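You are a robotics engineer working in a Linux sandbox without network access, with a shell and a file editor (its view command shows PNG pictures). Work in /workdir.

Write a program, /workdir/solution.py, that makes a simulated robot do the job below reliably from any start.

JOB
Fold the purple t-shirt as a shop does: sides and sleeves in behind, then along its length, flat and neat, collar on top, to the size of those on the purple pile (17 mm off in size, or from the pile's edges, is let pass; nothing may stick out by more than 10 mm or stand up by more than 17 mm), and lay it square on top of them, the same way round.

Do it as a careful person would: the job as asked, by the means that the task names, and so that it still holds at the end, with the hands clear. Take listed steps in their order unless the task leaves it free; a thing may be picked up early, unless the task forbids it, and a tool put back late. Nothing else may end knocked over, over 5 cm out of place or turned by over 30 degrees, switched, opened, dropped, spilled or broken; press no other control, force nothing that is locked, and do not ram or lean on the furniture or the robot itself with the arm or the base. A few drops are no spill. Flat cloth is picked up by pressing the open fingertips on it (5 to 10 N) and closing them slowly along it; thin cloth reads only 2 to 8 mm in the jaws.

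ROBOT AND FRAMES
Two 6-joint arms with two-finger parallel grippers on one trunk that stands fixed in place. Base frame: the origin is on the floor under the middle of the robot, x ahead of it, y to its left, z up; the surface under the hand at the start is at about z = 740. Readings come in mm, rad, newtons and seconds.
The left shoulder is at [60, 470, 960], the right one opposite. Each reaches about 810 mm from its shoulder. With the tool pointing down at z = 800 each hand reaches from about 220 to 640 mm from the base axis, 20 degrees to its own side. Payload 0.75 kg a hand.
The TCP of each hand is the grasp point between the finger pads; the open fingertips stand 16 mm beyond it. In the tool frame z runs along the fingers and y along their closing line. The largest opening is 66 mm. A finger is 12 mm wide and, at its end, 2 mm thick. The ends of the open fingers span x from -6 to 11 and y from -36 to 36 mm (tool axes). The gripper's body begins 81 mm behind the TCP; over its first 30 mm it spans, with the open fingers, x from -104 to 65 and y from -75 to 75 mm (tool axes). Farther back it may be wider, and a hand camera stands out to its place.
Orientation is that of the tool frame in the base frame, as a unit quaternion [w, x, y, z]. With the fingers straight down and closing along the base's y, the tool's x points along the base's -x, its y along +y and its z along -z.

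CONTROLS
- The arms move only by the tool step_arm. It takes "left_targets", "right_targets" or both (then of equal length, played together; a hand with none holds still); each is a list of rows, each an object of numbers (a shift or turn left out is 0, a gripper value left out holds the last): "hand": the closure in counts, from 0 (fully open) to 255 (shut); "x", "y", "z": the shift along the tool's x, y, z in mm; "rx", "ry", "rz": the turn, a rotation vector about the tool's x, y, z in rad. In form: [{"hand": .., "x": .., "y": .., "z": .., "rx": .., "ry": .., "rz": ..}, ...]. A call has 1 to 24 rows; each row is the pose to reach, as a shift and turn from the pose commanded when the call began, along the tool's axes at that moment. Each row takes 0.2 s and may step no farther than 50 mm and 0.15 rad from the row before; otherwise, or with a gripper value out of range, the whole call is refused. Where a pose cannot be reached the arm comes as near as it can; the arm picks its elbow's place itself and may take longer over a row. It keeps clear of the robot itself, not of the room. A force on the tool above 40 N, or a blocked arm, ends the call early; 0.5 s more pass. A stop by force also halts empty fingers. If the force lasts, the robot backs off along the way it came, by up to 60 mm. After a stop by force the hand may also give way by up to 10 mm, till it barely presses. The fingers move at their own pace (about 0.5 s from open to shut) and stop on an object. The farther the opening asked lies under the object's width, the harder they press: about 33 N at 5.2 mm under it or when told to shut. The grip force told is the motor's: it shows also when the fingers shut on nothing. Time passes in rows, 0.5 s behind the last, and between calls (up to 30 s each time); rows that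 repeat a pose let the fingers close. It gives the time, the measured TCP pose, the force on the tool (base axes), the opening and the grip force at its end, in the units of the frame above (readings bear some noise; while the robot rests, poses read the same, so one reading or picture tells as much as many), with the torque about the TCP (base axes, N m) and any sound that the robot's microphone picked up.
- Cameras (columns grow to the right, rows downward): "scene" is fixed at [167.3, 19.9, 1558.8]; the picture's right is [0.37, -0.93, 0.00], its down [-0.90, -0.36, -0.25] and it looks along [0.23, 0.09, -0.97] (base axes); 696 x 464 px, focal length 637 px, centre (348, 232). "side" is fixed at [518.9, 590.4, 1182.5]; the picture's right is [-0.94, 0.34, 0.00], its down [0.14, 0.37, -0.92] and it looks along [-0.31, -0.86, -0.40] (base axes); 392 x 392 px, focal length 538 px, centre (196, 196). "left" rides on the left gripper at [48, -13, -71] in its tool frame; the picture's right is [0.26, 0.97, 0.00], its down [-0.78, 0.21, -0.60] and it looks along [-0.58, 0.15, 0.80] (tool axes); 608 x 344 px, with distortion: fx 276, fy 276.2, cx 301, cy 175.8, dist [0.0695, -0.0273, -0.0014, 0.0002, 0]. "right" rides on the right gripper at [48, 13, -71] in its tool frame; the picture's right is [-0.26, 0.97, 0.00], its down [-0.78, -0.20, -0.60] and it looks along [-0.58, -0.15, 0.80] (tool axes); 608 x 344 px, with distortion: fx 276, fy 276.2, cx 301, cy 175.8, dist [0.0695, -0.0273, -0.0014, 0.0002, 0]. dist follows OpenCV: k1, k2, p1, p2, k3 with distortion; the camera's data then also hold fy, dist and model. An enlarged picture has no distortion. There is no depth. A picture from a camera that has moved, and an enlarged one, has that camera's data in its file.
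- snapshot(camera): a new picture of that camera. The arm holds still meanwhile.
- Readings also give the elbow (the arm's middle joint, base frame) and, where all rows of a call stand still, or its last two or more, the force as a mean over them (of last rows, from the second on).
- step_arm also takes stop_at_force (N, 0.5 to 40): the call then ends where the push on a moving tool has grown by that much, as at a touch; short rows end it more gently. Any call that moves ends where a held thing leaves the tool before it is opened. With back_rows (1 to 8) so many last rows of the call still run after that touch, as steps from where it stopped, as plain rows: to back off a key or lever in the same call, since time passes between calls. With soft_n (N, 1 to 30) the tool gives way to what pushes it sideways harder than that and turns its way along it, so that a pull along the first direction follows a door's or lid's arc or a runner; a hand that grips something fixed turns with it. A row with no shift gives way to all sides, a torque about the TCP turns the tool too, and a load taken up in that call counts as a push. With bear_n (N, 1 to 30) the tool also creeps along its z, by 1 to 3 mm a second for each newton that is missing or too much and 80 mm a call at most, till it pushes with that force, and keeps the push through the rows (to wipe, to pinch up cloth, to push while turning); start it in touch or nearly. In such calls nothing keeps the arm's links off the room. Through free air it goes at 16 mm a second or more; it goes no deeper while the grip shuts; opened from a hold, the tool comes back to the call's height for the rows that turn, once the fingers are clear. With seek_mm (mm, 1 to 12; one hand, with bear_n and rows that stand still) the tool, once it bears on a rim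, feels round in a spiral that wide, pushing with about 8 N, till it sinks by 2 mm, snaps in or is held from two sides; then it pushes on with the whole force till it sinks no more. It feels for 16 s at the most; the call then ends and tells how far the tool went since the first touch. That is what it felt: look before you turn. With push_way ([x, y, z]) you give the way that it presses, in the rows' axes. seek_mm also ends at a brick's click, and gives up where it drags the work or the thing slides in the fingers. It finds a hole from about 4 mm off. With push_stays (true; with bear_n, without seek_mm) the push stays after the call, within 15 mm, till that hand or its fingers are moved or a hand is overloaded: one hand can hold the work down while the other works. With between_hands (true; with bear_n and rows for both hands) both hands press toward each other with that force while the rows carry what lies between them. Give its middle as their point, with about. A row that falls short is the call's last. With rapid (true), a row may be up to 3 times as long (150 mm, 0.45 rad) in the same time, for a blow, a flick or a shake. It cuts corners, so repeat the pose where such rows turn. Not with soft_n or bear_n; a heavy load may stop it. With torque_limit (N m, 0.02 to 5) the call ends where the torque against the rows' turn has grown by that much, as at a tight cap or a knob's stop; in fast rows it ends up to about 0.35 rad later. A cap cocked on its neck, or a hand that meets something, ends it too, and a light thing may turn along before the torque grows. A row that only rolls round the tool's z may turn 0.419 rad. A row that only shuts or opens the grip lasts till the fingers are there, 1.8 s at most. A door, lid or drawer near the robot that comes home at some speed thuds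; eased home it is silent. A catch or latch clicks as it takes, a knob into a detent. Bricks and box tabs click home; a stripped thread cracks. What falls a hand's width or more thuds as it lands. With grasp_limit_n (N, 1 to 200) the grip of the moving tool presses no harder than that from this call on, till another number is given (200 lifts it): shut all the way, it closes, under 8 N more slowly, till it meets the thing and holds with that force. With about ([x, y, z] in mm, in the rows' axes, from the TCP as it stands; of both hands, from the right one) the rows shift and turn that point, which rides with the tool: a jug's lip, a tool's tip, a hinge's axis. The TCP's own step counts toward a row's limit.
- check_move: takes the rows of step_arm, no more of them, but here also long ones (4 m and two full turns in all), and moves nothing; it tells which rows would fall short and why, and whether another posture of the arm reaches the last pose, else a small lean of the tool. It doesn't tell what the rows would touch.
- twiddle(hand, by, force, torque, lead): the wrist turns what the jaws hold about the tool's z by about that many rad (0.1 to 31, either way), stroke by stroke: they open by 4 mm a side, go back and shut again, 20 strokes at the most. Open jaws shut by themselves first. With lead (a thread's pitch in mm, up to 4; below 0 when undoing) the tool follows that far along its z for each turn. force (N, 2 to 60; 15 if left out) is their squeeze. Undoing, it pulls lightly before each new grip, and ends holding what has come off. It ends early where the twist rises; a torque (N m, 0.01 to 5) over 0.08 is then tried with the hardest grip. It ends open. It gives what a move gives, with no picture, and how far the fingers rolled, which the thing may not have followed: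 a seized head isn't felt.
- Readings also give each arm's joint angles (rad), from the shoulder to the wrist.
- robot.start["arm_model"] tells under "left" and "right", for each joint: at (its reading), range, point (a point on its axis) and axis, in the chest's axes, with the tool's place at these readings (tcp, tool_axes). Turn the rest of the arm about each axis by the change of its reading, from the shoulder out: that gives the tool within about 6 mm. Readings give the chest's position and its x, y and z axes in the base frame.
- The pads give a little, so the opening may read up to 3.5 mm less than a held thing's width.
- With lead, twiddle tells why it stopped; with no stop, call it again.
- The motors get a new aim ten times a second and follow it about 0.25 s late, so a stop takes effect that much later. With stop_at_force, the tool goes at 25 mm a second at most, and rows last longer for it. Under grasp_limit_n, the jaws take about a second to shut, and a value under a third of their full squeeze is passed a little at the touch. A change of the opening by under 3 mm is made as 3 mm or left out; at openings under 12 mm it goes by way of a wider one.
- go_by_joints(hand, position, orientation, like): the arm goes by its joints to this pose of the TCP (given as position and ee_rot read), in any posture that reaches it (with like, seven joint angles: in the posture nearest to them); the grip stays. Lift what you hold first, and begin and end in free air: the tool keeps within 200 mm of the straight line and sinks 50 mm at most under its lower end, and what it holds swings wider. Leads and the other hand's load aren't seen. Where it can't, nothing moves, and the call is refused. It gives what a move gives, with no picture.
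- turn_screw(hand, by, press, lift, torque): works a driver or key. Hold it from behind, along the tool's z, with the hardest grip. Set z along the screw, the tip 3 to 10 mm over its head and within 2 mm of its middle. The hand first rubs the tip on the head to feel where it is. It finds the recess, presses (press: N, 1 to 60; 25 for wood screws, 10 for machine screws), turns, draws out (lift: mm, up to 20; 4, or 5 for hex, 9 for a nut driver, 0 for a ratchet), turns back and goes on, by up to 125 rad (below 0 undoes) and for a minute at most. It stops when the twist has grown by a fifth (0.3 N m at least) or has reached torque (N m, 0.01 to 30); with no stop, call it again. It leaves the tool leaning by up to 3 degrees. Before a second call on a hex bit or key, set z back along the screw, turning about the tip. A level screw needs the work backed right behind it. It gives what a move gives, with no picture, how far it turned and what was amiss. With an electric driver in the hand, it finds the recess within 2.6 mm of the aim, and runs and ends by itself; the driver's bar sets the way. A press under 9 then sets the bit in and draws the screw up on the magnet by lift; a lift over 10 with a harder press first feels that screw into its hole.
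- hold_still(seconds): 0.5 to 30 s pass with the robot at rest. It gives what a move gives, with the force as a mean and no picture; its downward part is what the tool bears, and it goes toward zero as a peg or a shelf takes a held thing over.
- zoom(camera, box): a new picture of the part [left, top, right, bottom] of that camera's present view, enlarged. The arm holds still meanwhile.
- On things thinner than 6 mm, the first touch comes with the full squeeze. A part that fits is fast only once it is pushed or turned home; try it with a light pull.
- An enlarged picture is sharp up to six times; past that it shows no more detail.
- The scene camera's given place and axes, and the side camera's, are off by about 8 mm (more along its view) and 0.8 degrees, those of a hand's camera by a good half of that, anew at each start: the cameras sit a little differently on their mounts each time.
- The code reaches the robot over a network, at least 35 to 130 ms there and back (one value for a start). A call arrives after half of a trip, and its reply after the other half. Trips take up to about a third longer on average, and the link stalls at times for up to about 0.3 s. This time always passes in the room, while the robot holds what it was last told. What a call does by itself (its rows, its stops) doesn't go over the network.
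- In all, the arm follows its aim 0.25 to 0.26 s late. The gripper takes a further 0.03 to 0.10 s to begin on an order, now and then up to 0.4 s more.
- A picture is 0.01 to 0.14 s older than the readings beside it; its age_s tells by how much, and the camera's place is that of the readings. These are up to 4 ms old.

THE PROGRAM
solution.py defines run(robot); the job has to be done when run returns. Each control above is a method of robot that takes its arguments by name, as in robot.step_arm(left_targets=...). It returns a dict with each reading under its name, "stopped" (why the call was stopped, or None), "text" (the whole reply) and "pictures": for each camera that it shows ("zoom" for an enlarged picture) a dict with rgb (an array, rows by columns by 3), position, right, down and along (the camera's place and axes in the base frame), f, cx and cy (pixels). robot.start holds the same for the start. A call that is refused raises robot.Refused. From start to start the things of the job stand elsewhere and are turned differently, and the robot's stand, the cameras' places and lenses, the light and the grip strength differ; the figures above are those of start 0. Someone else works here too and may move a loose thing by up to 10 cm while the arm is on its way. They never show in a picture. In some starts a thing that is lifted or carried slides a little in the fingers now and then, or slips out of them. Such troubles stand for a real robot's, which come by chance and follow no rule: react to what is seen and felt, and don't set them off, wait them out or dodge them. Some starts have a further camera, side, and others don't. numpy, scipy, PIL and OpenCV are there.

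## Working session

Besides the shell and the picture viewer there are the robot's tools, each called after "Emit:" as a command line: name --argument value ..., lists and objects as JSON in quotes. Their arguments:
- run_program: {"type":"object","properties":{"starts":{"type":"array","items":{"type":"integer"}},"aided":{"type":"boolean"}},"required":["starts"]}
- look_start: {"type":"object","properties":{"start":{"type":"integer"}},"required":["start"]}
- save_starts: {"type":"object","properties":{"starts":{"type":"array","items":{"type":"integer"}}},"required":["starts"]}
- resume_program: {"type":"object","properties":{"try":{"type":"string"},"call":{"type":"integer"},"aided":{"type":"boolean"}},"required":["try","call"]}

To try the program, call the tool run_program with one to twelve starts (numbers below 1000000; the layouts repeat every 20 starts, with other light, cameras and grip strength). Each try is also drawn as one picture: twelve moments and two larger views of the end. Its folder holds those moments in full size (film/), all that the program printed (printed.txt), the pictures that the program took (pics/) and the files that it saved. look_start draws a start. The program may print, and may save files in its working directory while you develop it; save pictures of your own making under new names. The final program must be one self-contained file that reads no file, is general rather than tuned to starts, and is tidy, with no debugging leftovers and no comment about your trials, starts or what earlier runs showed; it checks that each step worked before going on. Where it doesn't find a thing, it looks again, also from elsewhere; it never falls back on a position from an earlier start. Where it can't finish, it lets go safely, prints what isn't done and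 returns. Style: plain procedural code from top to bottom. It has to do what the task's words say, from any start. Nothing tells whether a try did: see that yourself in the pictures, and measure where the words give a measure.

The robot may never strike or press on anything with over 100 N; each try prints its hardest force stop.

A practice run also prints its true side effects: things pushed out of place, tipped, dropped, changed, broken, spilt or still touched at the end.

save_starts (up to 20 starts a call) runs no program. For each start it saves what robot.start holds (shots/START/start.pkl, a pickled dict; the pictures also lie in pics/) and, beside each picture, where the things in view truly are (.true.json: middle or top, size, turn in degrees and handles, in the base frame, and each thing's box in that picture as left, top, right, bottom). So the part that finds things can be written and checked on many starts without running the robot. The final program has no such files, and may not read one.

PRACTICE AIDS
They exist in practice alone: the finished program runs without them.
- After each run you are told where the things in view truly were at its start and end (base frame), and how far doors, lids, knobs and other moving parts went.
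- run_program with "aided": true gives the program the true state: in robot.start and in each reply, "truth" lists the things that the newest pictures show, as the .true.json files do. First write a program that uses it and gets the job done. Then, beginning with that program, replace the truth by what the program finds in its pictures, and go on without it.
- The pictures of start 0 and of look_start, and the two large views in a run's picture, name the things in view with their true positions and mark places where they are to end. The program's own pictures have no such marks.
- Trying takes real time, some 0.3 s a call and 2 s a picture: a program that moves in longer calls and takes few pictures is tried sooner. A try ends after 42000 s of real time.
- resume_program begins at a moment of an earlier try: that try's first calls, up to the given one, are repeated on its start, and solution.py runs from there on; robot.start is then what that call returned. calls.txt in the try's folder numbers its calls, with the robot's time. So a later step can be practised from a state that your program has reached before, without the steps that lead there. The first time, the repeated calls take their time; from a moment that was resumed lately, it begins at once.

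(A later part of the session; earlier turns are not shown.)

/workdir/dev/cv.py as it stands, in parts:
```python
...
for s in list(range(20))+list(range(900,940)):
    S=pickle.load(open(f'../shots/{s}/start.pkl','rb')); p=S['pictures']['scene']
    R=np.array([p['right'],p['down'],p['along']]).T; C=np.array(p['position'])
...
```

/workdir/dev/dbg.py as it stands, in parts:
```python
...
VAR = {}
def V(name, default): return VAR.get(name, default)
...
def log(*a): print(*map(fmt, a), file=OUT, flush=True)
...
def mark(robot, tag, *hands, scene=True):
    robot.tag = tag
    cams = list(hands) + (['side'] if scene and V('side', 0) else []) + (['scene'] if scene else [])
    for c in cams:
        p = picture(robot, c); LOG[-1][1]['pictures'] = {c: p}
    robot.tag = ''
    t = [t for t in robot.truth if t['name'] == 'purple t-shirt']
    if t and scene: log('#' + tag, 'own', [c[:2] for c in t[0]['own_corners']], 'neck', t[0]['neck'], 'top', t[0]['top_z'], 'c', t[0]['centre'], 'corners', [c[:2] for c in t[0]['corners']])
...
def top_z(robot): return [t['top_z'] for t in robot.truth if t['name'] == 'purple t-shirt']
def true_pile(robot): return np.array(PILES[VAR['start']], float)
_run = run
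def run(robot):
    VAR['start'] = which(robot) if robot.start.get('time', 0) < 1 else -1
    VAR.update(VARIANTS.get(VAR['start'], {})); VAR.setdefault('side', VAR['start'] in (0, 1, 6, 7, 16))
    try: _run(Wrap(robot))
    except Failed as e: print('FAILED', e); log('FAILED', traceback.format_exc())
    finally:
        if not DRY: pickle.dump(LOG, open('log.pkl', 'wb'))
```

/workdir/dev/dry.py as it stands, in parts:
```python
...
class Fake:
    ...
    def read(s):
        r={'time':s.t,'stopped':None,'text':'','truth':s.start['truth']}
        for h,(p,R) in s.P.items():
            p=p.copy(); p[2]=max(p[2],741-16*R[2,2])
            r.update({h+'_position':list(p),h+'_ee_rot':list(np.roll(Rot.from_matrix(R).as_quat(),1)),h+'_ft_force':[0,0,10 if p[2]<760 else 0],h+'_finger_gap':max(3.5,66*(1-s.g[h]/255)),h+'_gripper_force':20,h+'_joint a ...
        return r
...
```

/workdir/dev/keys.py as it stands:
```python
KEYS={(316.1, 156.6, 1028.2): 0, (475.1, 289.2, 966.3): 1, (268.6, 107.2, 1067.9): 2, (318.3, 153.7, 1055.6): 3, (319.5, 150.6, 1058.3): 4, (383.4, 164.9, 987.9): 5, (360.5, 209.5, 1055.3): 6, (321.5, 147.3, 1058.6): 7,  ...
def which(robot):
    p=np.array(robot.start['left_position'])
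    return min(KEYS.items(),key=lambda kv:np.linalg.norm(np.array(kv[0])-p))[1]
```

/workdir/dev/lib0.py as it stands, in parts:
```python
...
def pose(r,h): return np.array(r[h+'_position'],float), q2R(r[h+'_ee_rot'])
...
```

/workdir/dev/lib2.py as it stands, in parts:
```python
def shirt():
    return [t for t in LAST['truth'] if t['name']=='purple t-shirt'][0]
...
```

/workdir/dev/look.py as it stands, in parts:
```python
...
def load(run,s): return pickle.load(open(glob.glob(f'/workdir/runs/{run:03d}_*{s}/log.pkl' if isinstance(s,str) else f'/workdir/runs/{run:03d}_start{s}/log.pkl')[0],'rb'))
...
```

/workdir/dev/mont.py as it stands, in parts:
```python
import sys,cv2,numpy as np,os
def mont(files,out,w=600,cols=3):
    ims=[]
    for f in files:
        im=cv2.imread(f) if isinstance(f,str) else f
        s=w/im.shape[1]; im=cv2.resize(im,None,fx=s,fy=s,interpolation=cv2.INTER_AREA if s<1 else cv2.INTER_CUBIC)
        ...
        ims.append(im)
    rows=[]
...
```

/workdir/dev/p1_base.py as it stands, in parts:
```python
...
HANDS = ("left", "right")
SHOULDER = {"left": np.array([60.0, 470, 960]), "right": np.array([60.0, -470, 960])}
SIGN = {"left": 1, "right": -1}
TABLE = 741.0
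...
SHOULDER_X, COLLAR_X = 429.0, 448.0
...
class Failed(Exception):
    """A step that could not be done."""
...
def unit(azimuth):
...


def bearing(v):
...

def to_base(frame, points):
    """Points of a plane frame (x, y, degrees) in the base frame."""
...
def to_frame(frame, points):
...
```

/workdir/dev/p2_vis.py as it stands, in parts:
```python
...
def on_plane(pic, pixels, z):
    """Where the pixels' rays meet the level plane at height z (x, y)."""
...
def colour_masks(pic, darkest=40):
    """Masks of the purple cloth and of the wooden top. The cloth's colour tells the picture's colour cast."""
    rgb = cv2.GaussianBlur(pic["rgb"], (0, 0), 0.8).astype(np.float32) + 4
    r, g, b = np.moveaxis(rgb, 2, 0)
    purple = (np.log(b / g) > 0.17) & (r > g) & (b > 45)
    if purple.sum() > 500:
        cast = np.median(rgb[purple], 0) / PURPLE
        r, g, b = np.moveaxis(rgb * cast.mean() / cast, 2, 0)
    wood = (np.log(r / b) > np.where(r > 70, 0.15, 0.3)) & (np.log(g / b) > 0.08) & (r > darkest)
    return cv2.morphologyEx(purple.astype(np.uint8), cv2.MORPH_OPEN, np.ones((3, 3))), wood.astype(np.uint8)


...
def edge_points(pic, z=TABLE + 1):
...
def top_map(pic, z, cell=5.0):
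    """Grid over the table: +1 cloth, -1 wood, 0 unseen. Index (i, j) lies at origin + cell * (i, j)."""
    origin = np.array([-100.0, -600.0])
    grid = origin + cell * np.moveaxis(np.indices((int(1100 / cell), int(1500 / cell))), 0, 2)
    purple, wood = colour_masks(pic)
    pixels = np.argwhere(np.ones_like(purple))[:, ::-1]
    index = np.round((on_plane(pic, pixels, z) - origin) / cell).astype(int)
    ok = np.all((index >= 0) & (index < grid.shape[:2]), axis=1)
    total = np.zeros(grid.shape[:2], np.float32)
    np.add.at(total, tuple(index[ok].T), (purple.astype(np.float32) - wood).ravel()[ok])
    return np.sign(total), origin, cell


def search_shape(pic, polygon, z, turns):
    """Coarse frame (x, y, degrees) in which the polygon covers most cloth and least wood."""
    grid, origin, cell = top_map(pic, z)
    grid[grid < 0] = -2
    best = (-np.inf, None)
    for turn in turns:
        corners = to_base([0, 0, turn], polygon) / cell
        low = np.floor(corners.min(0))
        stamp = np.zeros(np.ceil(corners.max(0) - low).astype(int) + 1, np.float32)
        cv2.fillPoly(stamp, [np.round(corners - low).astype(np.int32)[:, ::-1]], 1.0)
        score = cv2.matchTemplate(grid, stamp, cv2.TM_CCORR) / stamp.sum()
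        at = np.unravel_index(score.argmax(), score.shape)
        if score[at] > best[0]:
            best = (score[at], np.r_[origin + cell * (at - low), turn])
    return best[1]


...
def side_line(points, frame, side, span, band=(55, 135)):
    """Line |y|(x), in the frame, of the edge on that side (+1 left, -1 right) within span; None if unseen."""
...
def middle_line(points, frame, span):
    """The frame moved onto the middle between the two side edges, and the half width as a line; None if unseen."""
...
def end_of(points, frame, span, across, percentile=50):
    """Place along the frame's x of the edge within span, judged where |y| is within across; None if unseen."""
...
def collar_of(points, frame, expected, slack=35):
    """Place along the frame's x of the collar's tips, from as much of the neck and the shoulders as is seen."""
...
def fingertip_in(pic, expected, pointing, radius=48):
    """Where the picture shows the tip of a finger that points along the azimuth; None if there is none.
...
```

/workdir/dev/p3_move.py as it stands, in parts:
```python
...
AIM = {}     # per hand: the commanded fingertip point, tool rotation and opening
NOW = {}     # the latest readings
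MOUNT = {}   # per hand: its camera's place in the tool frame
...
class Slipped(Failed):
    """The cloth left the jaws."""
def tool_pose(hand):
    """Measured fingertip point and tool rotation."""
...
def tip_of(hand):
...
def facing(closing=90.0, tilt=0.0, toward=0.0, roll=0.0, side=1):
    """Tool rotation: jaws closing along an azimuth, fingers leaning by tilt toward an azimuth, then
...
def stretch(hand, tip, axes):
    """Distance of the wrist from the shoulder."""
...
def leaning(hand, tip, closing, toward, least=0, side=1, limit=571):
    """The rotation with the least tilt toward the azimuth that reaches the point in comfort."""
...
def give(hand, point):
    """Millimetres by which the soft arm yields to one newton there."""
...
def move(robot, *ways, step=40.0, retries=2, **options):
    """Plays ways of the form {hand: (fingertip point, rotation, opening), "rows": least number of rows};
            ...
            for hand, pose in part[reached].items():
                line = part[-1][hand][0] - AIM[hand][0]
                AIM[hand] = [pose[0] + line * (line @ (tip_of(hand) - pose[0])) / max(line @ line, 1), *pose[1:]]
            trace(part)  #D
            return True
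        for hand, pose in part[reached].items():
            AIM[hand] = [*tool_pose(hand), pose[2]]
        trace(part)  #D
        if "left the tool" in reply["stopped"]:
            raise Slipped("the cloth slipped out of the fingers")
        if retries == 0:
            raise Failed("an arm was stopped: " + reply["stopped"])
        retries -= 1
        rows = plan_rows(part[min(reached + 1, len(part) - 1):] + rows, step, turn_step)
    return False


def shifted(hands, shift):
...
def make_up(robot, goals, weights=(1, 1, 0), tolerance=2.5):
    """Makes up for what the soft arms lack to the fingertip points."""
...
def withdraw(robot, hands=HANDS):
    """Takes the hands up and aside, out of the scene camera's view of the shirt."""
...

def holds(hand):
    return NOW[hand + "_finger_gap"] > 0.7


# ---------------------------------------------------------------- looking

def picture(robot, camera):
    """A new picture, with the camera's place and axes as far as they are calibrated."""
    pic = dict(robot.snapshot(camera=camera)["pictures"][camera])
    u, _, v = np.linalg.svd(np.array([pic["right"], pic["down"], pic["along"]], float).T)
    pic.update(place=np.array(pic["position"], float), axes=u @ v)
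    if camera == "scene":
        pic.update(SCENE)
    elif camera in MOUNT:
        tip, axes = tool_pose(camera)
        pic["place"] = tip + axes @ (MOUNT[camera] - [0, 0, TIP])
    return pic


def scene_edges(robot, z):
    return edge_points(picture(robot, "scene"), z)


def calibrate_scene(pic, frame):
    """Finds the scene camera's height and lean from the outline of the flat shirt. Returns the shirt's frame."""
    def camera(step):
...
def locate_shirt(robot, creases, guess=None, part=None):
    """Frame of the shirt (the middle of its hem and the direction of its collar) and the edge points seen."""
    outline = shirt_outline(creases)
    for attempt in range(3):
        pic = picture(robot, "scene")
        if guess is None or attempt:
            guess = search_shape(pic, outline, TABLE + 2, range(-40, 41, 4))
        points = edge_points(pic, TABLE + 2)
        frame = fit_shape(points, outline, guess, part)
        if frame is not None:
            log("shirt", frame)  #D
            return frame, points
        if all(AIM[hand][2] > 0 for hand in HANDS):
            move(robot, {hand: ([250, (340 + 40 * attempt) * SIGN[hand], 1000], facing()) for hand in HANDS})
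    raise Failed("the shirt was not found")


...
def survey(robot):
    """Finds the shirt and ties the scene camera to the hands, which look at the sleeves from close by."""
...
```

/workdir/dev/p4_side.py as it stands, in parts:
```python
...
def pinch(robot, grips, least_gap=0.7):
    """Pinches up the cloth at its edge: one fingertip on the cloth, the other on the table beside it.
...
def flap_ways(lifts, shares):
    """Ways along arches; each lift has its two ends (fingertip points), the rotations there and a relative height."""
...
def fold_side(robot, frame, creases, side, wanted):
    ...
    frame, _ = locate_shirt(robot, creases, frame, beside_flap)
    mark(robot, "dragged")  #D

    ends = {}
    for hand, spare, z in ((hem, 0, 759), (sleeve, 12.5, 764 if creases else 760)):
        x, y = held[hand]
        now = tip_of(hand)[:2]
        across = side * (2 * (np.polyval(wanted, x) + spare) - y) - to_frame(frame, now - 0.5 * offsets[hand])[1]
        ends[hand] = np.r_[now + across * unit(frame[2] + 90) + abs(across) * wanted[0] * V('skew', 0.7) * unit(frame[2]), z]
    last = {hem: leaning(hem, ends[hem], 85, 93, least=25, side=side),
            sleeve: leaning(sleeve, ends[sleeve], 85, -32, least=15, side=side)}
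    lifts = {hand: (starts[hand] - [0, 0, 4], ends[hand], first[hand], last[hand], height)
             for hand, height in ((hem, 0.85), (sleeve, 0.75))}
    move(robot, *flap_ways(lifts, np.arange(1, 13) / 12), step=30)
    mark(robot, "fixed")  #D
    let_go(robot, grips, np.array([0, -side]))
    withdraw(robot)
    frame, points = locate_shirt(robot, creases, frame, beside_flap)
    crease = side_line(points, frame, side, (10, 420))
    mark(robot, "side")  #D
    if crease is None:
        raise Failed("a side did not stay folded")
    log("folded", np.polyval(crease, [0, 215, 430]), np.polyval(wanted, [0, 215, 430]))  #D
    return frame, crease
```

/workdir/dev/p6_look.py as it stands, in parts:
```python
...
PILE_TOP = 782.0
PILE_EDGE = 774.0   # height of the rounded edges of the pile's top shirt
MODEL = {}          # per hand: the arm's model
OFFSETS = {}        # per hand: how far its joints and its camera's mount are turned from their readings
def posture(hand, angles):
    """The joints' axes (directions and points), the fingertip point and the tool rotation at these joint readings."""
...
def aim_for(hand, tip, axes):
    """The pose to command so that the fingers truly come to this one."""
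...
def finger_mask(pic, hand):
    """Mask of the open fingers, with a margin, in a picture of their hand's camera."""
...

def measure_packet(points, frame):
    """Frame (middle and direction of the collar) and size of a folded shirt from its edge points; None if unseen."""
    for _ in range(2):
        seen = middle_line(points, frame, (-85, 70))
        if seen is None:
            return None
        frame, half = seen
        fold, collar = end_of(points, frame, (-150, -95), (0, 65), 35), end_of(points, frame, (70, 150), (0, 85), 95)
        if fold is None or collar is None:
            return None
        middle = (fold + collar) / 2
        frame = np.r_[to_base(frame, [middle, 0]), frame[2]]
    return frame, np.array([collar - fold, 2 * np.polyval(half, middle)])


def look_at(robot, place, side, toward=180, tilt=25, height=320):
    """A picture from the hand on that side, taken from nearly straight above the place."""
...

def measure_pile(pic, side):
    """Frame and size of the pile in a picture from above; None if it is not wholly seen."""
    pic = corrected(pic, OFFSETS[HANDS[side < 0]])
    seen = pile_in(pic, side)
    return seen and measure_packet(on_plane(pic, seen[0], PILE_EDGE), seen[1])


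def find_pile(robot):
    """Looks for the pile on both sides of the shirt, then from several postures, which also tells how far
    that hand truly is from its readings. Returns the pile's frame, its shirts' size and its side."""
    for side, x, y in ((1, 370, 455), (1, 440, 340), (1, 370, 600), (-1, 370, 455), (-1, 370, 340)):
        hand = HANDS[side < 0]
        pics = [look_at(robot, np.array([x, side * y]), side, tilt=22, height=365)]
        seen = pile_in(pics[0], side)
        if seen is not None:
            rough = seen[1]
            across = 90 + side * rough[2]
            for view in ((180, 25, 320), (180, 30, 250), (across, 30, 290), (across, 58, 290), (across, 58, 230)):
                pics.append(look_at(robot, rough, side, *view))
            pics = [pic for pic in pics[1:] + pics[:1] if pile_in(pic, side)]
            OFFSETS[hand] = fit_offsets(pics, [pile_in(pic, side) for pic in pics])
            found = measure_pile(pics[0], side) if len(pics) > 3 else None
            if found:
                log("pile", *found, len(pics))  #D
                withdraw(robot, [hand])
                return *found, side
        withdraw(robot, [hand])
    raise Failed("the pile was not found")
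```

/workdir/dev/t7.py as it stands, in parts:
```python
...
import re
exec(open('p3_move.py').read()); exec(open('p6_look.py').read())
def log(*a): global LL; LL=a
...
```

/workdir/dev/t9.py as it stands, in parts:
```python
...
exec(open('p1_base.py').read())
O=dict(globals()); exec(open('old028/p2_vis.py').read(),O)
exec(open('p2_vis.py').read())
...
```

View /workdir/pics/m.png

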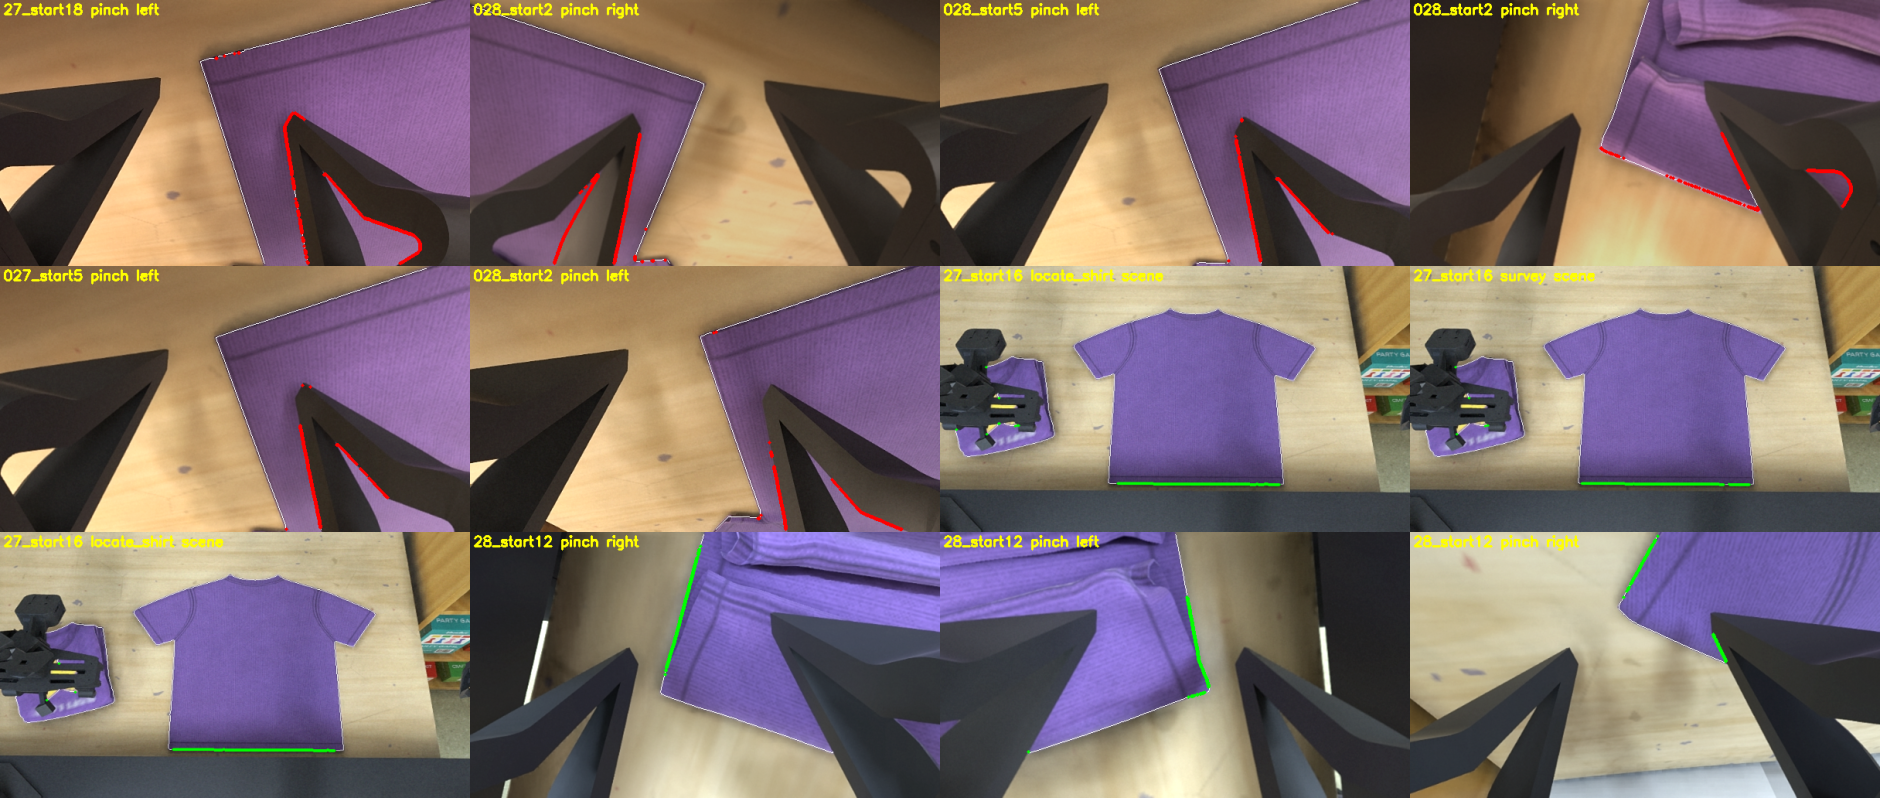

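```bash
cd /workdir/dev; python3 - <<'E'
def sub(f,a,b):
    s=open(f).read(); assert s.count(a)==1,(f,a,s.count(a)); open(f,'w').write(s.replace(a,b))
sub('p2_vis.py','''& (np.log(g / b) > 0.08) & (r > darkest)''','''& (np.log(g / b) > np.where(r > 110, 0.02, 0.08)) & (r > darkest)''')
sub('p3_move.py','''        if "left the tool" in reply["stopped"]:
            raise Slipped("the cloth slipped out of the fingers")
''','''        if "left the tool" in reply["stopped"] and not any(holds(hand) for hand in part[0]):
            raise Slipped("the cloth slipped out of the fingers")
''')
sub('p3_move.py','''def holds(hand):
    return NOW[hand + "_finger_gap"] > 0.7
''','''def holds(hand):
    return AIM[hand][2] == 0 and NOW[hand + "_finger_gap"] > 0.7


def put_down(robot):
    """Lowers what the hands hold, opens them and takes them clear."""
    for hand in filter(holds, HANDS):
        tip = tip_of(hand)
        if tip[2] > 800:
            move(robot, {hand: ([max(tip[0], 250), *tip[1:]],)})
            move(robot, {hand: ([*AIM[hand][0][:2], 800],)}, step=10, stop_at_force=15)
    move(robot, {**{hand: (AIM[hand][0] + [0, 0, 10], None, max(AIM[hand][2], 30)) for hand in HANDS}, "rows": 3})
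    withdraw(robot)


def with_retries(robot, step, *arguments):
    """Does a step. Where the cloth is missed or slips, the hands let go and begin it anew, with a new look."""
    for _ in range(2):
        try:
            return step(robot, *arguments)
        except Slipped as trouble:
            print(f"Trying again: {trouble}.")
            put_down(robot)
    return step(robot, *arguments)
''')
sub('p4_side.py','''    move(robot, *flap_ways(lifts, np.arange(1, 13) / 12), step=30)
    mark(robot, "fixed")  #D
''','''    ways = flap_ways(lifts, np.arange(13) / 12)
    move(robot, *ways[1:], step=30)
    if not all(holds(hand) for hand in grips):
        move(robot, *ways[-2::-1], step=30)
        raise Slipped("the cloth slipped out of the fingers")
    mark(robot, "fixed")  #D
''')
sub('p4_side.py','''    if crease is None:
        raise''','''    if crease is None or abs(np.polyval(crease - wanted, 150)) > 25:
        raise''')
sub('p4_side.py',"V('skew', 0.7)","0.7")
sub('p6_look.py','''def measure_packet(points, frame):
    """Frame (middle and direction of the collar) and size of a folded shirt from its edge points; None if unseen."""''','''def measure_packet(points, frame, length=None):
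    """Frame (middle and direction of the collar) and size of a folded shirt from its edge points; None if unseen.
    Where its length is given, the collar need not be in view."""''')
sub('p6_look.py','''end_of(points, frame, (70, 150), (0, 85), 95)
        if fold is None or collar is None:
            return None
''','''collar_of(points, frame, 112)
        if fold is None or (collar is None and length is None):
            return None
        collar = fold + length if collar is None else collar
''')
E
cat > p5_len.py <<'E'


# ---------------------------------------------------------------- folding it along its length

STRIP = 439.0        # from the hem to the collar's tips, once the sides are folded in
HEM_DEPTH = 38.0     # how far the inner finger stands on the cloth when the hem is pinched
HEM_HELD = 29.0      # how far from the hem's edge the jaws then hold it
DRAWN_TO = 150.0     # the hem is drawn this near, over the robot's trunk, to bring the collar in reach


def hem_grip(frame, half, side):
    """A pinch on the hem, in the middle of that side's flap; the hand leans outward to make room for the other."""
    def find(points):
        edge = side_line(points, frame, side, (8, 70), (half - 24, half + 24))
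        if edge is None:
            return None
        y = np.polyval(edge, 30) - 27
        x = end_of(points[side * to_frame(frame, points)[:, 1] > 0], frame, (-26, 26), (y - 14, y + 14))
        log("hem", side, x, y, half - 27)  #D
        return None if x is None else to_base(frame, [x, side * y])

    closing = 150 + side * frame[2]
    return dict(place=to_base(frame, [0, side * (half - 27)]), find=find, outward=side * closing, depth=HEM_DEPTH,
                axes=facing(closing, 30, closing + 90, side=side))


def hem_axes(turn, side, forward):
    """Rotation of a hand that carries the hem, its wrist tipped toward the collar by so many degrees."""
    return (Rot.from_euler("yz", [forward, turn], degrees=True).as_matrix()
            @ facing(175, 30 + forward / 3, 265, side=side))


def locate_strip(robot, frame, creases):
    """Frame (the middle of the hem) and half width at the hem of the shirt with its sides folded in."""
    frame, points = locate_shirt(robot, creases, frame)
    seen = middle_line(points, frame, (30, 400))
    hem = seen and end_of(points, seen[0], (-40, 50), (0, 75))
    if hem is None:
        raise Failed("the sides do not lie folded in")
    frame, half = seen
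    log("strip", frame, np.polyval(half, [0, 215, 430]) * 2, hem)  #D
    return np.r_[to_base(frame, [hem, 0]), frame[2]], np.polyval(half, 30)


def fold_length(robot, frame, creases, length, offset):
    """Takes the hem with both hands, draws the shirt closer and lays the hem behind the collar, offset to one side.
    Returns about where the packet lies: its middle and the direction of its collar."""
    frame, half = locate_strip(robot, frame, creases)
    offsets = pinch(robot, {hand: hem_grip(frame, half, side) for hand, side in SIGN.items()}, 3.0)
    held = {hand: to_frame(frame, tip_of(hand)[:2] - offsets[hand]) for hand in HANDS}
    log("held", *held.values(), *offsets.values())  #D
    short = np.clip(2 * (length + 10) - STRIP, 8, 45)
    free = (STRIP - short) / 2 + 4 - HEM_HELD
    apex = TABLE + 0.87 * free

    def way(x, z, forward):
        sideways = offset * max(forward, 0) / 15
        return {hand: ([*(to_base(frame, [x, held[hand][1] + 6 * side + sideways]) + 0.7 * offsets[hand]), z],
                       hem_axes(frame[2], side, forward)) for hand, side in SIGN.items()}

    back = to_frame(frame, [DRAWN_TO, frame[1]])[0]
    move(robot, shifted(HANDS, [6, 0, 35]), way(HEM_HELD + 10, TABLE + 0.7 * free, -5), way(0, apex - 10, -5), step=30)
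    move(robot, way(back, apex, -5), step=30)
    mark(robot, "drawn")  #D
    points = scene_edges(robot, TABLE + 5)
    expected = back + STRIP - 0.53 * free
    collar = collar_of(points, frame, expected, 60) or expected
    frame = (middle_line(points, frame, (collar - 170, collar - 35)) or [frame])[0]
    collar = collar_of(points, frame, collar) or collar
    log("drawn", frame, collar, expected, len(points))  #D

    end = collar - short - HEM_HELD
    foot = end - free
    move(robot, way(foot, apex, 0), step=30)
    move(robot, *[way(foot + share * free, TABLE + 22 + height * (apex - TABLE - 22), 15 * share)
                  for share, height in ((0.25, 0.92), (0.55, 0.64), (0.8, 0.32), (1, 0))], step=25)
    make_up(robot, {hand: pose[0] for hand, pose in way(end, TABLE + 22, 15).items()}, (1, 1, 1), tolerance=4)
    move(robot, {**{hand: (AIM[hand][0] + [0, 0, 3], None, 24) for hand in HANDS}, "rows": 2})
    move(robot, way(end + 25, AIM["left"][0][2] + 6, 6), way(end + 15, 850, 0), step=20)
    withdraw(robot)
    return np.r_[to_base(frame, [collar - length / 2, 0]), frame[2]]


def locate_packet(robot, guess, length):
    """Frame and size of the folded shirt on the table."""
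    box = np.array([(-1, -1), (-1, 1), (1, 1), (1, -1)]) * [length / 2, 90]
    for attempt in range(3):
        pic = picture(robot, "scene")
        if attempt:
            guess = search_shape(pic, box, TABLE + 8, guess[2] + np.arange(-24, 25, 4), around=guess[:2])
        found = measure_packet(edge_points(pic, TABLE + 8), guess, length)
        if found:
            mark(robot, "packet")  #D
            log("packet", *found)  #D
            return found
        stand_aside(robot, attempt)
    raise Failed("the fold along the length did not come out")


def press_crease(robot, packet, size):
    """Sets the springy fold along the length by pressing the open fingertips on it, from end to end."""
    for hand, side in SIGN.items():
        for across in (size[1] / 2 - 27, 21):
            spot = to_base(packet, [9 - size[0] / 2, side * across])
            axes = leaning(hand, [*spot, TABLE], 90 + packet[2], bearing(spot - SHOULDER[hand][:2]))
            move(robot, {hand: ([*spot, 805], axes, 32)}, {hand: ([*spot, 785],)},
                 {hand: ([*spot, TABLE + 4 - 9 * give(hand, spot)],), "rows": 3}, {"rows": 1},
                 {hand: ([*spot, 805],), "rows": 2})
        withdraw(robot, [hand])
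E
python3 - <<'E'
def sub(f,a,b):
    s=open(f).read(); assert s.count(a)==1,(f,a,s.count(a)); open(f,'w').write(s.replace(a,b))
sub('p2_vis.py','''def search_shape(pic, polygon, z, turns):
    """Coarse frame (x, y, degrees) in which the polygon covers most cloth and least wood."""
    grid, origin, cell = top_map(pic, z)
''','''def search_shape(pic, polygon, z, turns, around=None):
    """Coarse frame (x, y, degrees) in which the polygon covers most cloth and least wood, anywhere or near a place."""
    grid, origin, cell = top_map(pic, z)
    if around is not None:
        grid[np.linalg.norm(origin + cell * np.moveaxis(np.indices(grid.shape), 0, 2) - around, axis=2) > 260] = -1
''')
sub('p2_vis.py','''    grid = origin + cell * np.moveaxis(np.indices((int(1100 / cell), int(1500 / cell))), 0, 2)
''','''    total = np.zeros((int(1100 / cell), int(1500 / cell)), np.float32)
''')
sub('p2_vis.py','''(index < grid.shape[:2]), axis=1)
    total = np.zeros(grid.shape[:2], np.float32)
''','''(index < total.shape), axis=1)
''')
sub('p3_move.py','''        if all(AIM[hand][2] > 0 for hand in HANDS):
            move(robot, {hand: ([250, (340 + 40 * attempt) * SIGN[hand], 1000], facing()) for hand in HANDS})
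''','''        stand_aside(robot, attempt)
''')
sub('p3_move.py','''def holds(hand):''','''def stand_aside(robot, attempt):
    """Takes empty hands to another place, in case they hide something from the scene camera."""
    if all(AIM[hand][2] > 0 for hand in HANDS):
        move(robot, {hand: ([340, (400 + 60 * attempt) * SIGN[hand], 1000], facing()) for hand in HANDS})


def holds(hand):''')
E
python3 - <<'E'
import json
T=json.load(open('/workdir/shots/5/pics/000_right.true.json')); 
import glob
seen={}
for f in glob.glob('/workdir/shots/*/pics/*.true.json'):
    T=json.load(open(f)); T=T if isinstance(T,list) else T.get('things',T)
    for t in T:
        if 'shirt' not in t['name'] and 'centre' in t: seen.setdefault(t['name'],[]).append(t['centre'])
import numpy as np
for k,v in seen.items(): print(k,np.min(v,0),np.max(v,0),len(v))
E
```

```text
confetti tube [ 570. -557.  845.] [ 575. -474.  845.] 72
bubble tub [ 568. -467. 1172.] [ 568. -467. 1172.] 24
```

```bash
cd /workdir/dev; cat > p6_pile.py <<'E'


# ---------------------------------------------------------------- laying it on the pile

SCOOP_TILT, SCOOP_OPENING = 58.0, 56.0
SCOOP_DEPTH = 48.0   # how far the lower finger goes in under the packet's edge
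SCOOP_X = 11.0       # how far from the packet's middle, toward the collar, its weight is balanced


def lower_finger(axes, opening):
    """From between the fingertips to the lower one."""
    return -np.sign(axes[2, 1]) * axes[:, 1] * (opening / 2 + 1)


def page_axes(turn, tilt, side):
    """Rotation of the hand that holds the packet's side edge, from a tilt of -58 on the table to +62 on the pile."""
    across = 90 + side * turn
    return facing(across, tilt, across, side=side) @ Rot.from_euler("y", -10, degrees=True).as_matrix()


def take_packet(robot, guess, length, side):
    """The hand on the pile's side slides its lower finger under that edge of the packet, while the other one
    holds the packet down, and shuts. Returns the packet's frame and size, and the held point in that frame."""
    hand, other = HANDS[::side]
    packet, size = locate_packet(robot, guess, length)
    axes = page_axes(packet[2], -SCOOP_TILT, side)
    inward, sideways = unit(bearing(axes[:, 2])), unit(bearing(axes[:, 2]) + 90)
    goal = to_base(packet, [SCOOP_X, side * (size[1] / 2 - SCOOP_DEPTH)])

    def lower_tip():
        return tip_of(hand) + lower_finger(tool_pose(hand)[1], SCOOP_OPENING)

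    # Feel for the table beside the packet: a true touch bends the lower finger, which the opening shows.
    beside = goal - (SCOOP_DEPTH + 30) * inward
    move(robot, *[{hand: (np.r_[beside, z] - lower_finger(axes, SCOOP_OPENING), axes, SCOOP_OPENING)}
                  for z in (820, 775, 760)])
    free_gap = NOW[hand + "_finger_gap"]
    for _ in range(5):
        move(robot, shifted([hand], [0, 0, -25]), step=5, stop_at_force=8)
        if NOW[hand + "_finger_gap"] < free_gap - 0.25:
            break
    else:
        raise Slipped("the table was not felt")
    upper = 2 * tip_of(hand) - lower_tip()
    pic = picture(robot, "scene")
    seen = fingertip_in(pic, upper + [0, 0, TABLE + 1 - lower_tip()[2]], bearing(inward))
    error = np.zeros(2) if seen is None else upper[:2] - seen
    log("error", error, lower_tip())  #D
    goal = goal + error

    spot = to_base(packet, [SCOOP_X, -25 * side])
    outward = bearing(spot - SHOULDER[other][:2])
    move(robot, {other: ([*spot, 830], leaning(other, [*spot, TABLE], (outward + 90) % 180, outward), 40)},
         {other: ([*spot, 785],)}, {other: ([*spot, TABLE + 6],), "rows": 3})

    # The finger only skims the table, and moves from side to side so that the cloth does not cling to it.
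    edge = AIM[hand][0] + np.r_[goal - (SCOOP_DEPTH + 6) * inward - lower_tip()[:2], 0]
    ways = []
    for k in range(1, 10):
        shift = (SCOOP_DEPTH + 6) * k / 9 * inward + 20 * (-1) ** k * (k < 9) * sideways
        ways.append({hand: (edge + np.r_[shift, np.interp(k / 9, [0.3, 0.8], [0, 4])],), "rows": 2})
    move(robot, {hand: (edge,), "rows": 4})
    move(robot, *ways)
    make_up(robot, {hand: tip_of(hand) + np.r_[goal - lower_tip()[:2], 0]}, tolerance=4)
    log("scoop", to_frame([*goal, bearing(inward)], lower_tip()[:2]), lower_tip()[2])  #D
    mark(robot, "under")  #D
    move(robot, {hand: ([*(lower_tip()[:2] + 2 * inward), tip_of(hand)[2] - 4], None, 0), "rows": 4}, {"rows": 2},
         grasp_limit_n=30)
    if NOW[hand + "_finger_gap"] < 3:
        draw_out(robot, hand)
        raise Slipped("the fingers did not get under the cloth")
    held = to_frame(packet, tip_of(hand)[:2] - error) + [0, 8 * side]
    log("held", held, size, NOW[hand + "_finger_gap"])  #D
    withdraw(robot, [other])
    mark(robot, "scooped")  #D
    return packet, size, held


def draw_out(robot, hand):
    """Lifts the upper finger off the cloth and draws the lower one out from under it."""
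    opening = V("loose", 22)
    move(robot, {hand: (AIM[hand][0] - lower_finger(AIM[hand][1], opening - 6), None, opening), "rows": 3})
    back = -unit(bearing(AIM[hand][1][:, 2]))
    move(robot, shifted([hand], np.r_[80 * back, 4]), shifted([hand], np.r_[95 * back, 60]), step=18)


def turn_onto_pile(robot, guess, length, pile, side):
    """Draws the packet across the pile by its edge and turns it back like a page, so that its front comes up.
    It trails flat behind the hand and passes the upright quickly, so that the flaps in it do not drop;
    it comes back slowly, so that it does not pull the pile along."""
    hand = HANDS[side < 0]
    packet, size, held = take_packet(robot, guess, length, side)
    hanging, half = abs(held[1]) + size[1] / 2, size[1] / 2
    pile = np.r_[to_base(pile, [0, -2 * side]), pile[2]]

    def way(across, height, tilt, rows=1):
        tip = np.r_[to_base(pile, [held[0], side * across]), PILE_TOP + height]
        while stretch(hand, tip, page_axes(pile[2], tilt, side)) > 571 and abs(tilt) > 2:
            tilt -= np.sign(tilt)
        return {hand: aim_for(hand, tip, page_axes(pile[2], tilt, side)), "rows": rows}

    low, over, top = 78, half + V("over", 105), hanging - (PILE_TOP - TABLE) + V("top", 3)
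    slow, slower = V("slow", 1), V("slower", 2)
    move(robot, {hand: ([*(tip_of(hand)[:2] + [0, 40 * side]), TABLE + low], page_axes(packet[2], -50, side))},
         way(-half - 40, low - 33, -50), way(-half + 20, low - 15, -50, slow), way(half - 60, low, -45, slow),
         way(half + 15, low, -35, slow), way(over - 25, low, -16), way(over, top, 6), way(over - 55, top, 24),
         way(half - 15, top, 38, slower), way(half - 75, low - 8, 50, 2), way(half - hanging + 14, 48, 60, 2),
         way(half - hanging, 24, 62), step=85, rapid=True)
    if not holds(hand):
        raise Slipped("the shirt slipped out of the fingers")
    end = np.r_[to_base(pile, held * [1, -1]), PILE_TOP + 24]
    make_up(robot, {hand: aim_for(hand, end, AIM[hand][1])[0]}, (1, 1, 1), tolerance=3.5)
    state(robot, "laid")  #D
    draw_out(robot, hand)
    state(robot, "out")  #D
    return size


def pat_down(robot, pile, size, side):
    """Presses flat what the grip has raised."""
    hand = HANDS[side < 0]
    for x in V("pats", (0, -88, 70)):
        axes = page_axes(pile[2], 66, side)
        spot = to_base(pile, [x, side * (48 - size[1] / 2)])
        up, down = (aim_for(hand, np.r_[spot, PILE_TOP + z], axes) for z in (62, 0))
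        move(robot, {hand: (*up, 0)}, {hand: down, "rows": 5}, {"rows": 1}, {hand: up, "rows": 3})
        state(robot, f"pat {x}")  #D
    move(robot, shifted([hand], [0, 0, 40]))
    for x, y in ((-100, 60), (-100, -60), (-100, 0), (60, 50), (0, 60)):
        spot = to_base(pile, [x, side * y])
        axes = facing(90 + pile[2], 28 if spot[0] < 330 else 0, 180)
        up, down = (aim_for(hand, np.r_[spot, PILE_TOP + z], axes) for z in (65, 2))
        try:  #D
            move(robot, {hand: (*up, 32)}, {hand: down, "rows": 5}, {"rows": 1}, {hand: up, "rows": 3})
        except Failed: log("unreachable"); move(robot, shifted([hand], [30, 0, 40]))  #D
        state(robot, f"tip {x} {y}")  #D


def check_pile(robot, pile, size, side):
    """Looks at the pile from above, and whether the table is clear of the shirt."""
    hand = HANDS[side < 0]
    move(robot, {hand: ([*AIM[hand][0][:2], 900],)})
    found = measure_pile(look_at(robot, pile, side), side, 15)
    withdraw(robot)
    purple = np.argwhere(colour_masks(pic := picture(robot, "scene"))[0])[:, ::-1]
    stray = np.abs(to_frame(pile, on_plane(pic, purple, PILE_TOP))) > size / 2 + 45
    log("check", *(found or []), stray.any(1).sum())  #D
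    if found is None or stray.any(1).sum() > 300:
        raise Failed("the shirt does not lie neatly on the pile")
    off = np.abs(to_frame(pile, found[0][:2])) + np.abs(found[1] - size) / 2
    if off.max() > 17:
        raise Failed(f"the shirt lies about {off.max():.0f} mm off the pile's edges")
E
cat > p7_run.py <<'E'


# ---------------------------------------------------------------- the job

def run(robot):
    NOW.update(robot.start)
    MODEL.update(robot.start["arm_model"])
    for hand in HANDS:
        AIM[hand] = [*tool_pose(hand), 66]
    to_do = ["folding the sides in", "folding the shirt along its length", "laying it square on the pile"]
    try:
        frame = survey(robot)
        pile, size, side = find_pile(robot)

        # The pile's rounded edges make its shirts look smaller than they are. The hem is folded a little
        # narrower than the shoulders, so that it stays hidden behind them.
        length, width = size + 7
        taper = V("taper", 12) / SHOULDER_X
        wanted = np.array([taper, width / 2 - taper * (SHOULDER_X - 95)])
        creases = {}
        frame, creases[-1] = with_retries(robot, fold_side, frame, creases, -1, wanted)
        frame, creases[1] = with_retries(robot, fold_side, frame, creases, 1, 2 * wanted - creases[-1])
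        to_do.pop(0)

        packet = with_retries(robot, fold_length, frame, creases, length - 4, V("offset", 5) * side)
        packet, made = locate_packet(robot, packet, length - 4)
        press_crease(robot, packet, made)
        to_do.pop(0)

        pile, side = pile_again(robot, pile, side)
        made = with_retries(robot, turn_onto_pile, packet, length, pile, side)
        inspect(robot, pile, "before")  #D
        pat_down(robot, pile, made, side)
        inspect(robot, pile, "after")  #D
        check_pile(robot, pile, size + 7, side)
        print("The shirt lies folded on the pile.")
    except (Failed, robot.Refused) as trouble:
        log("FAILED", traceback.format_exc())  #D
        print(f"Not done: {', '.join(to_do)} ({trouble}).")
        try:
            put_down(robot)
        except (Failed, robot.Refused):
            print("The hands could not be taken clear.")
E
python3 - <<'E'
def sub(f,a,b):
    s=open(f).read(); assert s.count(a)==1,(f,a,s.count(a)); open(f,'w').write(s.replace(a,b))
sub('p6_look.py','''def measure_pile(pic, side):
    """Frame and size of the pile in a picture from above; None if it is not wholly seen."""''','''def measure_pile(pic, side, higher=0):
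    """Frame and size of the pile, grown higher by so much, in a picture from above; None if it is not wholly seen."""''')
sub('p6_look.py','''on_plane(pic, seen[0], PILE_EDGE), seen[1])''','''on_plane(pic, seen[0], PILE_EDGE + higher), seen[1])''')
sub('p6_look.py','''(-1, 370, 455), (-1, 370, 340)):''','''(-1, 310, 400)):''')
open('p6_look.py','a').write('''

def pile_again(robot, pile, side):
    """The pile's frame and side now; if it is not where it was, it is looked for anew."""
    found = measure_pile(look_at(robot, pile, side), side)
    log("again", *(found or []))  #D
    if found is None or np.abs(found[0] - pile).max() > 6:
        pile, _, side = find_pile(robot)
    withdraw(robot)
    return pile, side
''')
sub('dbg.py','''def true_pile''','''def state(robot, tag):
    if not robot.truth: return
    if not any(t['name'].startswith('folded') for t in robot.truth): log('#' + tag, 'top', top_z(robot)); return
    p = [t for t in robot.truth if t['name'].startswith('folded') and t['centre'][2] > 760]
    log('#' + tag, 'top', top_z(robot), 'pile', *[[*t['centre'], t['yaw']] for t in p])
def true_pile''')
sub('dbg.py','''VAR['start'] = which(robot) if robot.start.get('time', 0) < 1 else -1''','''VAR['start'] = which(robot)''')
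sub('dbg.py','''; VAR.setdefault('side', VAR['start'] in (0, 1, 6, 7, 16))''','')
open('insp.py','w').write('''

def inspect(robot, pile, tag):
    """Debug: view from above."""
    move(robot, {"left": ([*AIM["left"][0][:2], max(AIM["left"][0][2], 900)],)})
    keep = list(AIM["left"])
    look_at(robot, pile + [0, -12, 0], 1, 180, 22, 350); mark(robot, tag, "left", scene=False); state(robot, tag)
    if tag == "before": move(robot, {"left": keep})
''')
import pickle
K={tuple(pickle.load(open(f'../shots/{s}/start.pkl','rb'))['left_position']):s for s in list(range(20))+list(range(900,940))}
open('keys.py','w').write('KEYS='+repr({tuple(map(float,k)):v for k,v in K.items()})+'''
def which(robot):
    p=np.array(robot.start['left_position'])
    k,s=min(KEYS.items(),key=lambda kv:np.linalg.norm(np.array(kv[0])-p))
    return s if np.linalg.norm(np.array(k)-p)<1 else -1
''')
E
cat dry2.py; cat t8.py | head -30
```

```text
import sys,os,numpy as np
from dry import Fake
os.makedirs('/tmp/dry',exist_ok=True); os.chdir('/tmp/dry')
for n in map(int,sys.argv[1:]):
    g={}; exec(compile(open('/workdir/solution.py').read(),'sol','exec'),g); g['DRY']=True
    f=Fake(n%20); pile=np.array(g['PILES'][n%20],float) if 'PILES' in g else np.array([380,480,10.])
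    def loc(robot,creases,guess=None,part=None): return (np.array([200,19.7,0.]) if guess is None else np.array(guess,float)),None
    g['locate_shirt']=loc; g['corner_near']=lambda pic,e,*a,**k:e; g['fit_shape']=lambda p,poly,fr,*a,**k:np.array(fr,float)
    g['side_line']=lambda *a,**k:np.array([12/431,82.5]); g['fingertip_in']=lambda p,e,*a:e[:2]
    g['calibrate_mount']=lambda h,p:g['MOUNT'].update({h:np.array([48,-13*g['SIGN'][h],-71.])})
    g['calibrate_scene']=lambda p,f:(g['SCENE'].update(place=p['place'],axes=p['axes']),f)[1]
    g['edge_points']=lambda *a:np.c_[np.full(60,236+218.),np.linspace(-20,90,60)]
    E=iter([-8,436,-8,-8,275,275,52,275]); g['end_of']=lambda p,f,span,*a:next(E)
    g['pile_in']=lambda p,s:(np.zeros((9,2)),pile); g['fit_offsets']=lambda *a:np.radians([0,0,0,0,float(os.environ.get('ROLL',0)),0,0,0,0,0])
    g['measure_pile']=lambda *a:(pile,np.array([216,176.])); g['measure_packet']=lambda p,fr:(np.array(fr),np.array([223,183.]))
    print('start',n); g['run'](f); print(' time',round(f.t),'calls',f.calls)
from look import *
for f in ('p1_base','p2_vis','p3_move','p6_look'): exec(open(f+'.py').read())
exec(open('dbg.py').read().split('def top_z')[0].split('PILES')[-1].join(['PILES','']))
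np.set_printoptions(suppress=True,linewidth=200,precision=1)
def log(*a): global LL; LL=a
NOW.update({'chest position':[0,0,960],'chest axes':np.eye(3)}); ims=[]
for s in map(int,sys.argv[2].split(',')):
    L=load(int(sys.argv[1]),s); W=[]; MODEL.update(pickle.load(open(f'/workdir/shots/{s%20}/start.pkl','rb'))['arm_model'])
    for t,r,_ in L:
        if 'left_joint angles' in r: q=r['left_joint angles']
        if t=='look_at' and 'left' in r.get('pictures',{}) and 'place' in r['pictures']['left']: W.append({**r['pictures']['left'],**posture('left',q)})
    import re; MOUNT['left']=np.array(eval(re.search(r'mount left (\[.*?\])',open(f'../runs/{int(sys.argv[1]):03d}_start{s}/out.txt').read())[1]))
    W=[{**p,'fingers':finger_mask(p,'left')} for p in W]
    V=W[1:6]+W[:1]; V=[p for p in V if pile_in(p,1)]
    OFFSETS['left']=fit_offsets(V,[pile_in(p,1) for p in V]); m=measure_pile(V[0],1)
    print(s,len(V),m and (m[0]-PILES[s%20],m[1]),LL[1],round(LL[2],1))
    im=bgr(V[0])
    for x,y in pile_in(V[0],1)[0]: im[y,x]=(0,255,0)
    cv2.drawContours(im,cv2.findContours(finger_mask(V[0],'left'),0,1)[0],-1,(0,0,255),1); ims.append(lab(im[:300,100:520],s))
mont(ims,'../pics/m.png',260,6)
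if len(sys.argv)>3:
    p=corrected(V[0],OFFSETS['left']); px,f=pile_in(p,1); P=to_frame(f,on_plane(p,px,774)); print(f)
    im=np.zeros((300,300,3),np.uint8)
    for x,y in P: im[int(150-x),int(150-y)]=255
    cv2.imwrite('../pics/m.png',cv2.resize(im,None,fx=2,fy=2))
```

```bash
cd /workdir/dev; cat > t10.py <<'E'
from look import *
import re
for f in ('p1_base','p2_vis','p3_move','p6_look'): exec(open(f+'.py').read())
np.set_printoptions(suppress=True,linewidth=200,precision=1)
def log(*a): pass
NOW.update({'chest position':[0,0,960],'chest axes':np.eye(3)})
for d in sorted(glob.glob('../runs/02[78]_start*')):
    s=int(d.split('start')[1]); T=open(d+'/out.txt').read().split('\n'); g=lambda k:[[float(x) for x in re.findall(r'-?\d+\.?\d*|nan',l)] for l in T if l.startswith(k)]
    if not g('error'): continue
    L=pickle.load(open(d+'/log.pkl','rb')); MODEL.update(pickle.load(open(f'/workdir/shots/{s%20}/start.pkl','rb'))['arm_model'])
    MOUNT['left']=np.array(g('mount left')[0][:3]); OFFSETS['left']=np.radians(g('fit')[0][:10]); W=[]
    for t,r,_ in L:
        if 'left_joint angles' in r: q=r['left_joint angles']
        if t=='look_at' and 'left' in r.get('pictures',{}) and 'place' in r['pictures']['left']: W.append({**r['pictures']['left'],**posture('left',q)})
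        if t=='take_packet' and 'scene' in r.get('pictures',{}): pred=-OFFSETS['left'][:7]@posture('left',q)['shifts']
    p=W[1]; p['fingers']=finger_mask(p,'left'); m=measure_pile(p,1); old=np.array(g('pile')[0][:5])
    print(d[-11:],'new-old',m and np.r_[m[0],m[1]]-old,'err',g('error')[0][:2],'pred',pred,'z',g('error')[0][4]-740)
E
python3 t10.py
```

```text
/027_start0 new-old [ 0.9  1.   0.1  2.9 -0. ] err [-22.0, 3.5] pred [ -0.6   1.6 -10.5] z -5.600000000000023
/027_start1 new-old [1.3 0.6 0.5 2.5 0.6] err [-2.3, 7.7] pred [ -4.4   3.9 -11.2] z 1.2000000000000455
027_start10 new-old [ 0.8 -0.3  0.2  2.9 -0. ] err [16.3, 10.7] pred [ 7.3  0.1 -4.8] z 7.2999999999999545
027_start16 new-old [ 1.   0.5  0.1  3.  -0. ] err [-2.9, 1.6] pred [-8.5  0.6 -0. ] z 5.100000000000023
027_start18 new-old [1.5 0.5 0.4 2.9 0.7] err [-21.7, -8.3] pred [-17.8   7.9 -13.1] z -3.8999999999999773
/027_start3 new-old [ 1.4 -0.8 -0.   3.5 -0.2] err [25.7, 9.7] pred [ 7.4 -3.8  1.9] z 12.399999999999977
/027_start4 new-old [1.4 0.4 0.1 2.5 0.2] err [-28.8, -16.4] pred [-15.5  -0.9  -4.6] z -2.8999999999999773
/027_start5 new-old [ 0.9 -0.8 -0.   2.6 -0.2] err [-5.3, 1.1] pred [ -6.2   5.2 -15.6] z 1.0
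/027_start6 new-old [ 1.9 -0.1  0.   3.2 -0.2] err [-12.6, -0.2] pred [-0.7  0.  -4.1] z -0.39999999999997726
/027_start7 new-old [1.3 0.8 0.  3.1 0.1] err [-1.3, 5.9] pred [3.2 0.3 2.7] z 5.899999999999977
/027_start9 new-old [1.4 0.5 0.1 3.  0.3] err [-1.9, 5.7] pred [ 2.1  3.2 -8.5] z 0.39999999999997726
/028_start0 new-old [ 1.7  1.2 -0.1  3.9  0.1] err [-16.2, 1.8] pred [ -1.2   3.  -10.9] z -5.5
028_start10 new-old [ 1.5 -0.1  0.   3.1  0.1] err [15.0, 9.8] pred [ 8.3 -3.9 -5.6] z 8.399999999999977
028_start13 new-old [ 1.2 -0.1  0.3  2.7  0.5] err [-14.9, -3.7] pred [-12.9   3.6  -9.5] z 1.5
028_start15 new-old [ 1.9  0.4 -0.   3.6  0.4] err [2.3, 14.7] pred [  2.6   6.6 -15.3] z -2.5
028_start17 new-old [ 1.5 -0.2 -0.1  3.7  0.1] err [-10.3, 2.2] pred [  0.2  -0.1 -10.7] z 0.7000000000000455
028_start19 new-old [1.2 0.7 0.1 3.5 0.3] err [8.9, -0.3] pred [-4.4  0.4  1.1] z 7.7000000000000455
/028_start5 new-old [ 0.8 -0.6 -0.   2.3 -0.1] err [-5.0, 4.2] pred [ -5.4   5.1 -16.3] z 0.8999999999999773
/028_start8 new-old [ 0.9  0.2 -0.1  2.9 -0. ] err [-12.2, 3.3] pred [-17.6  17.7 -25.5] z -0.5
```

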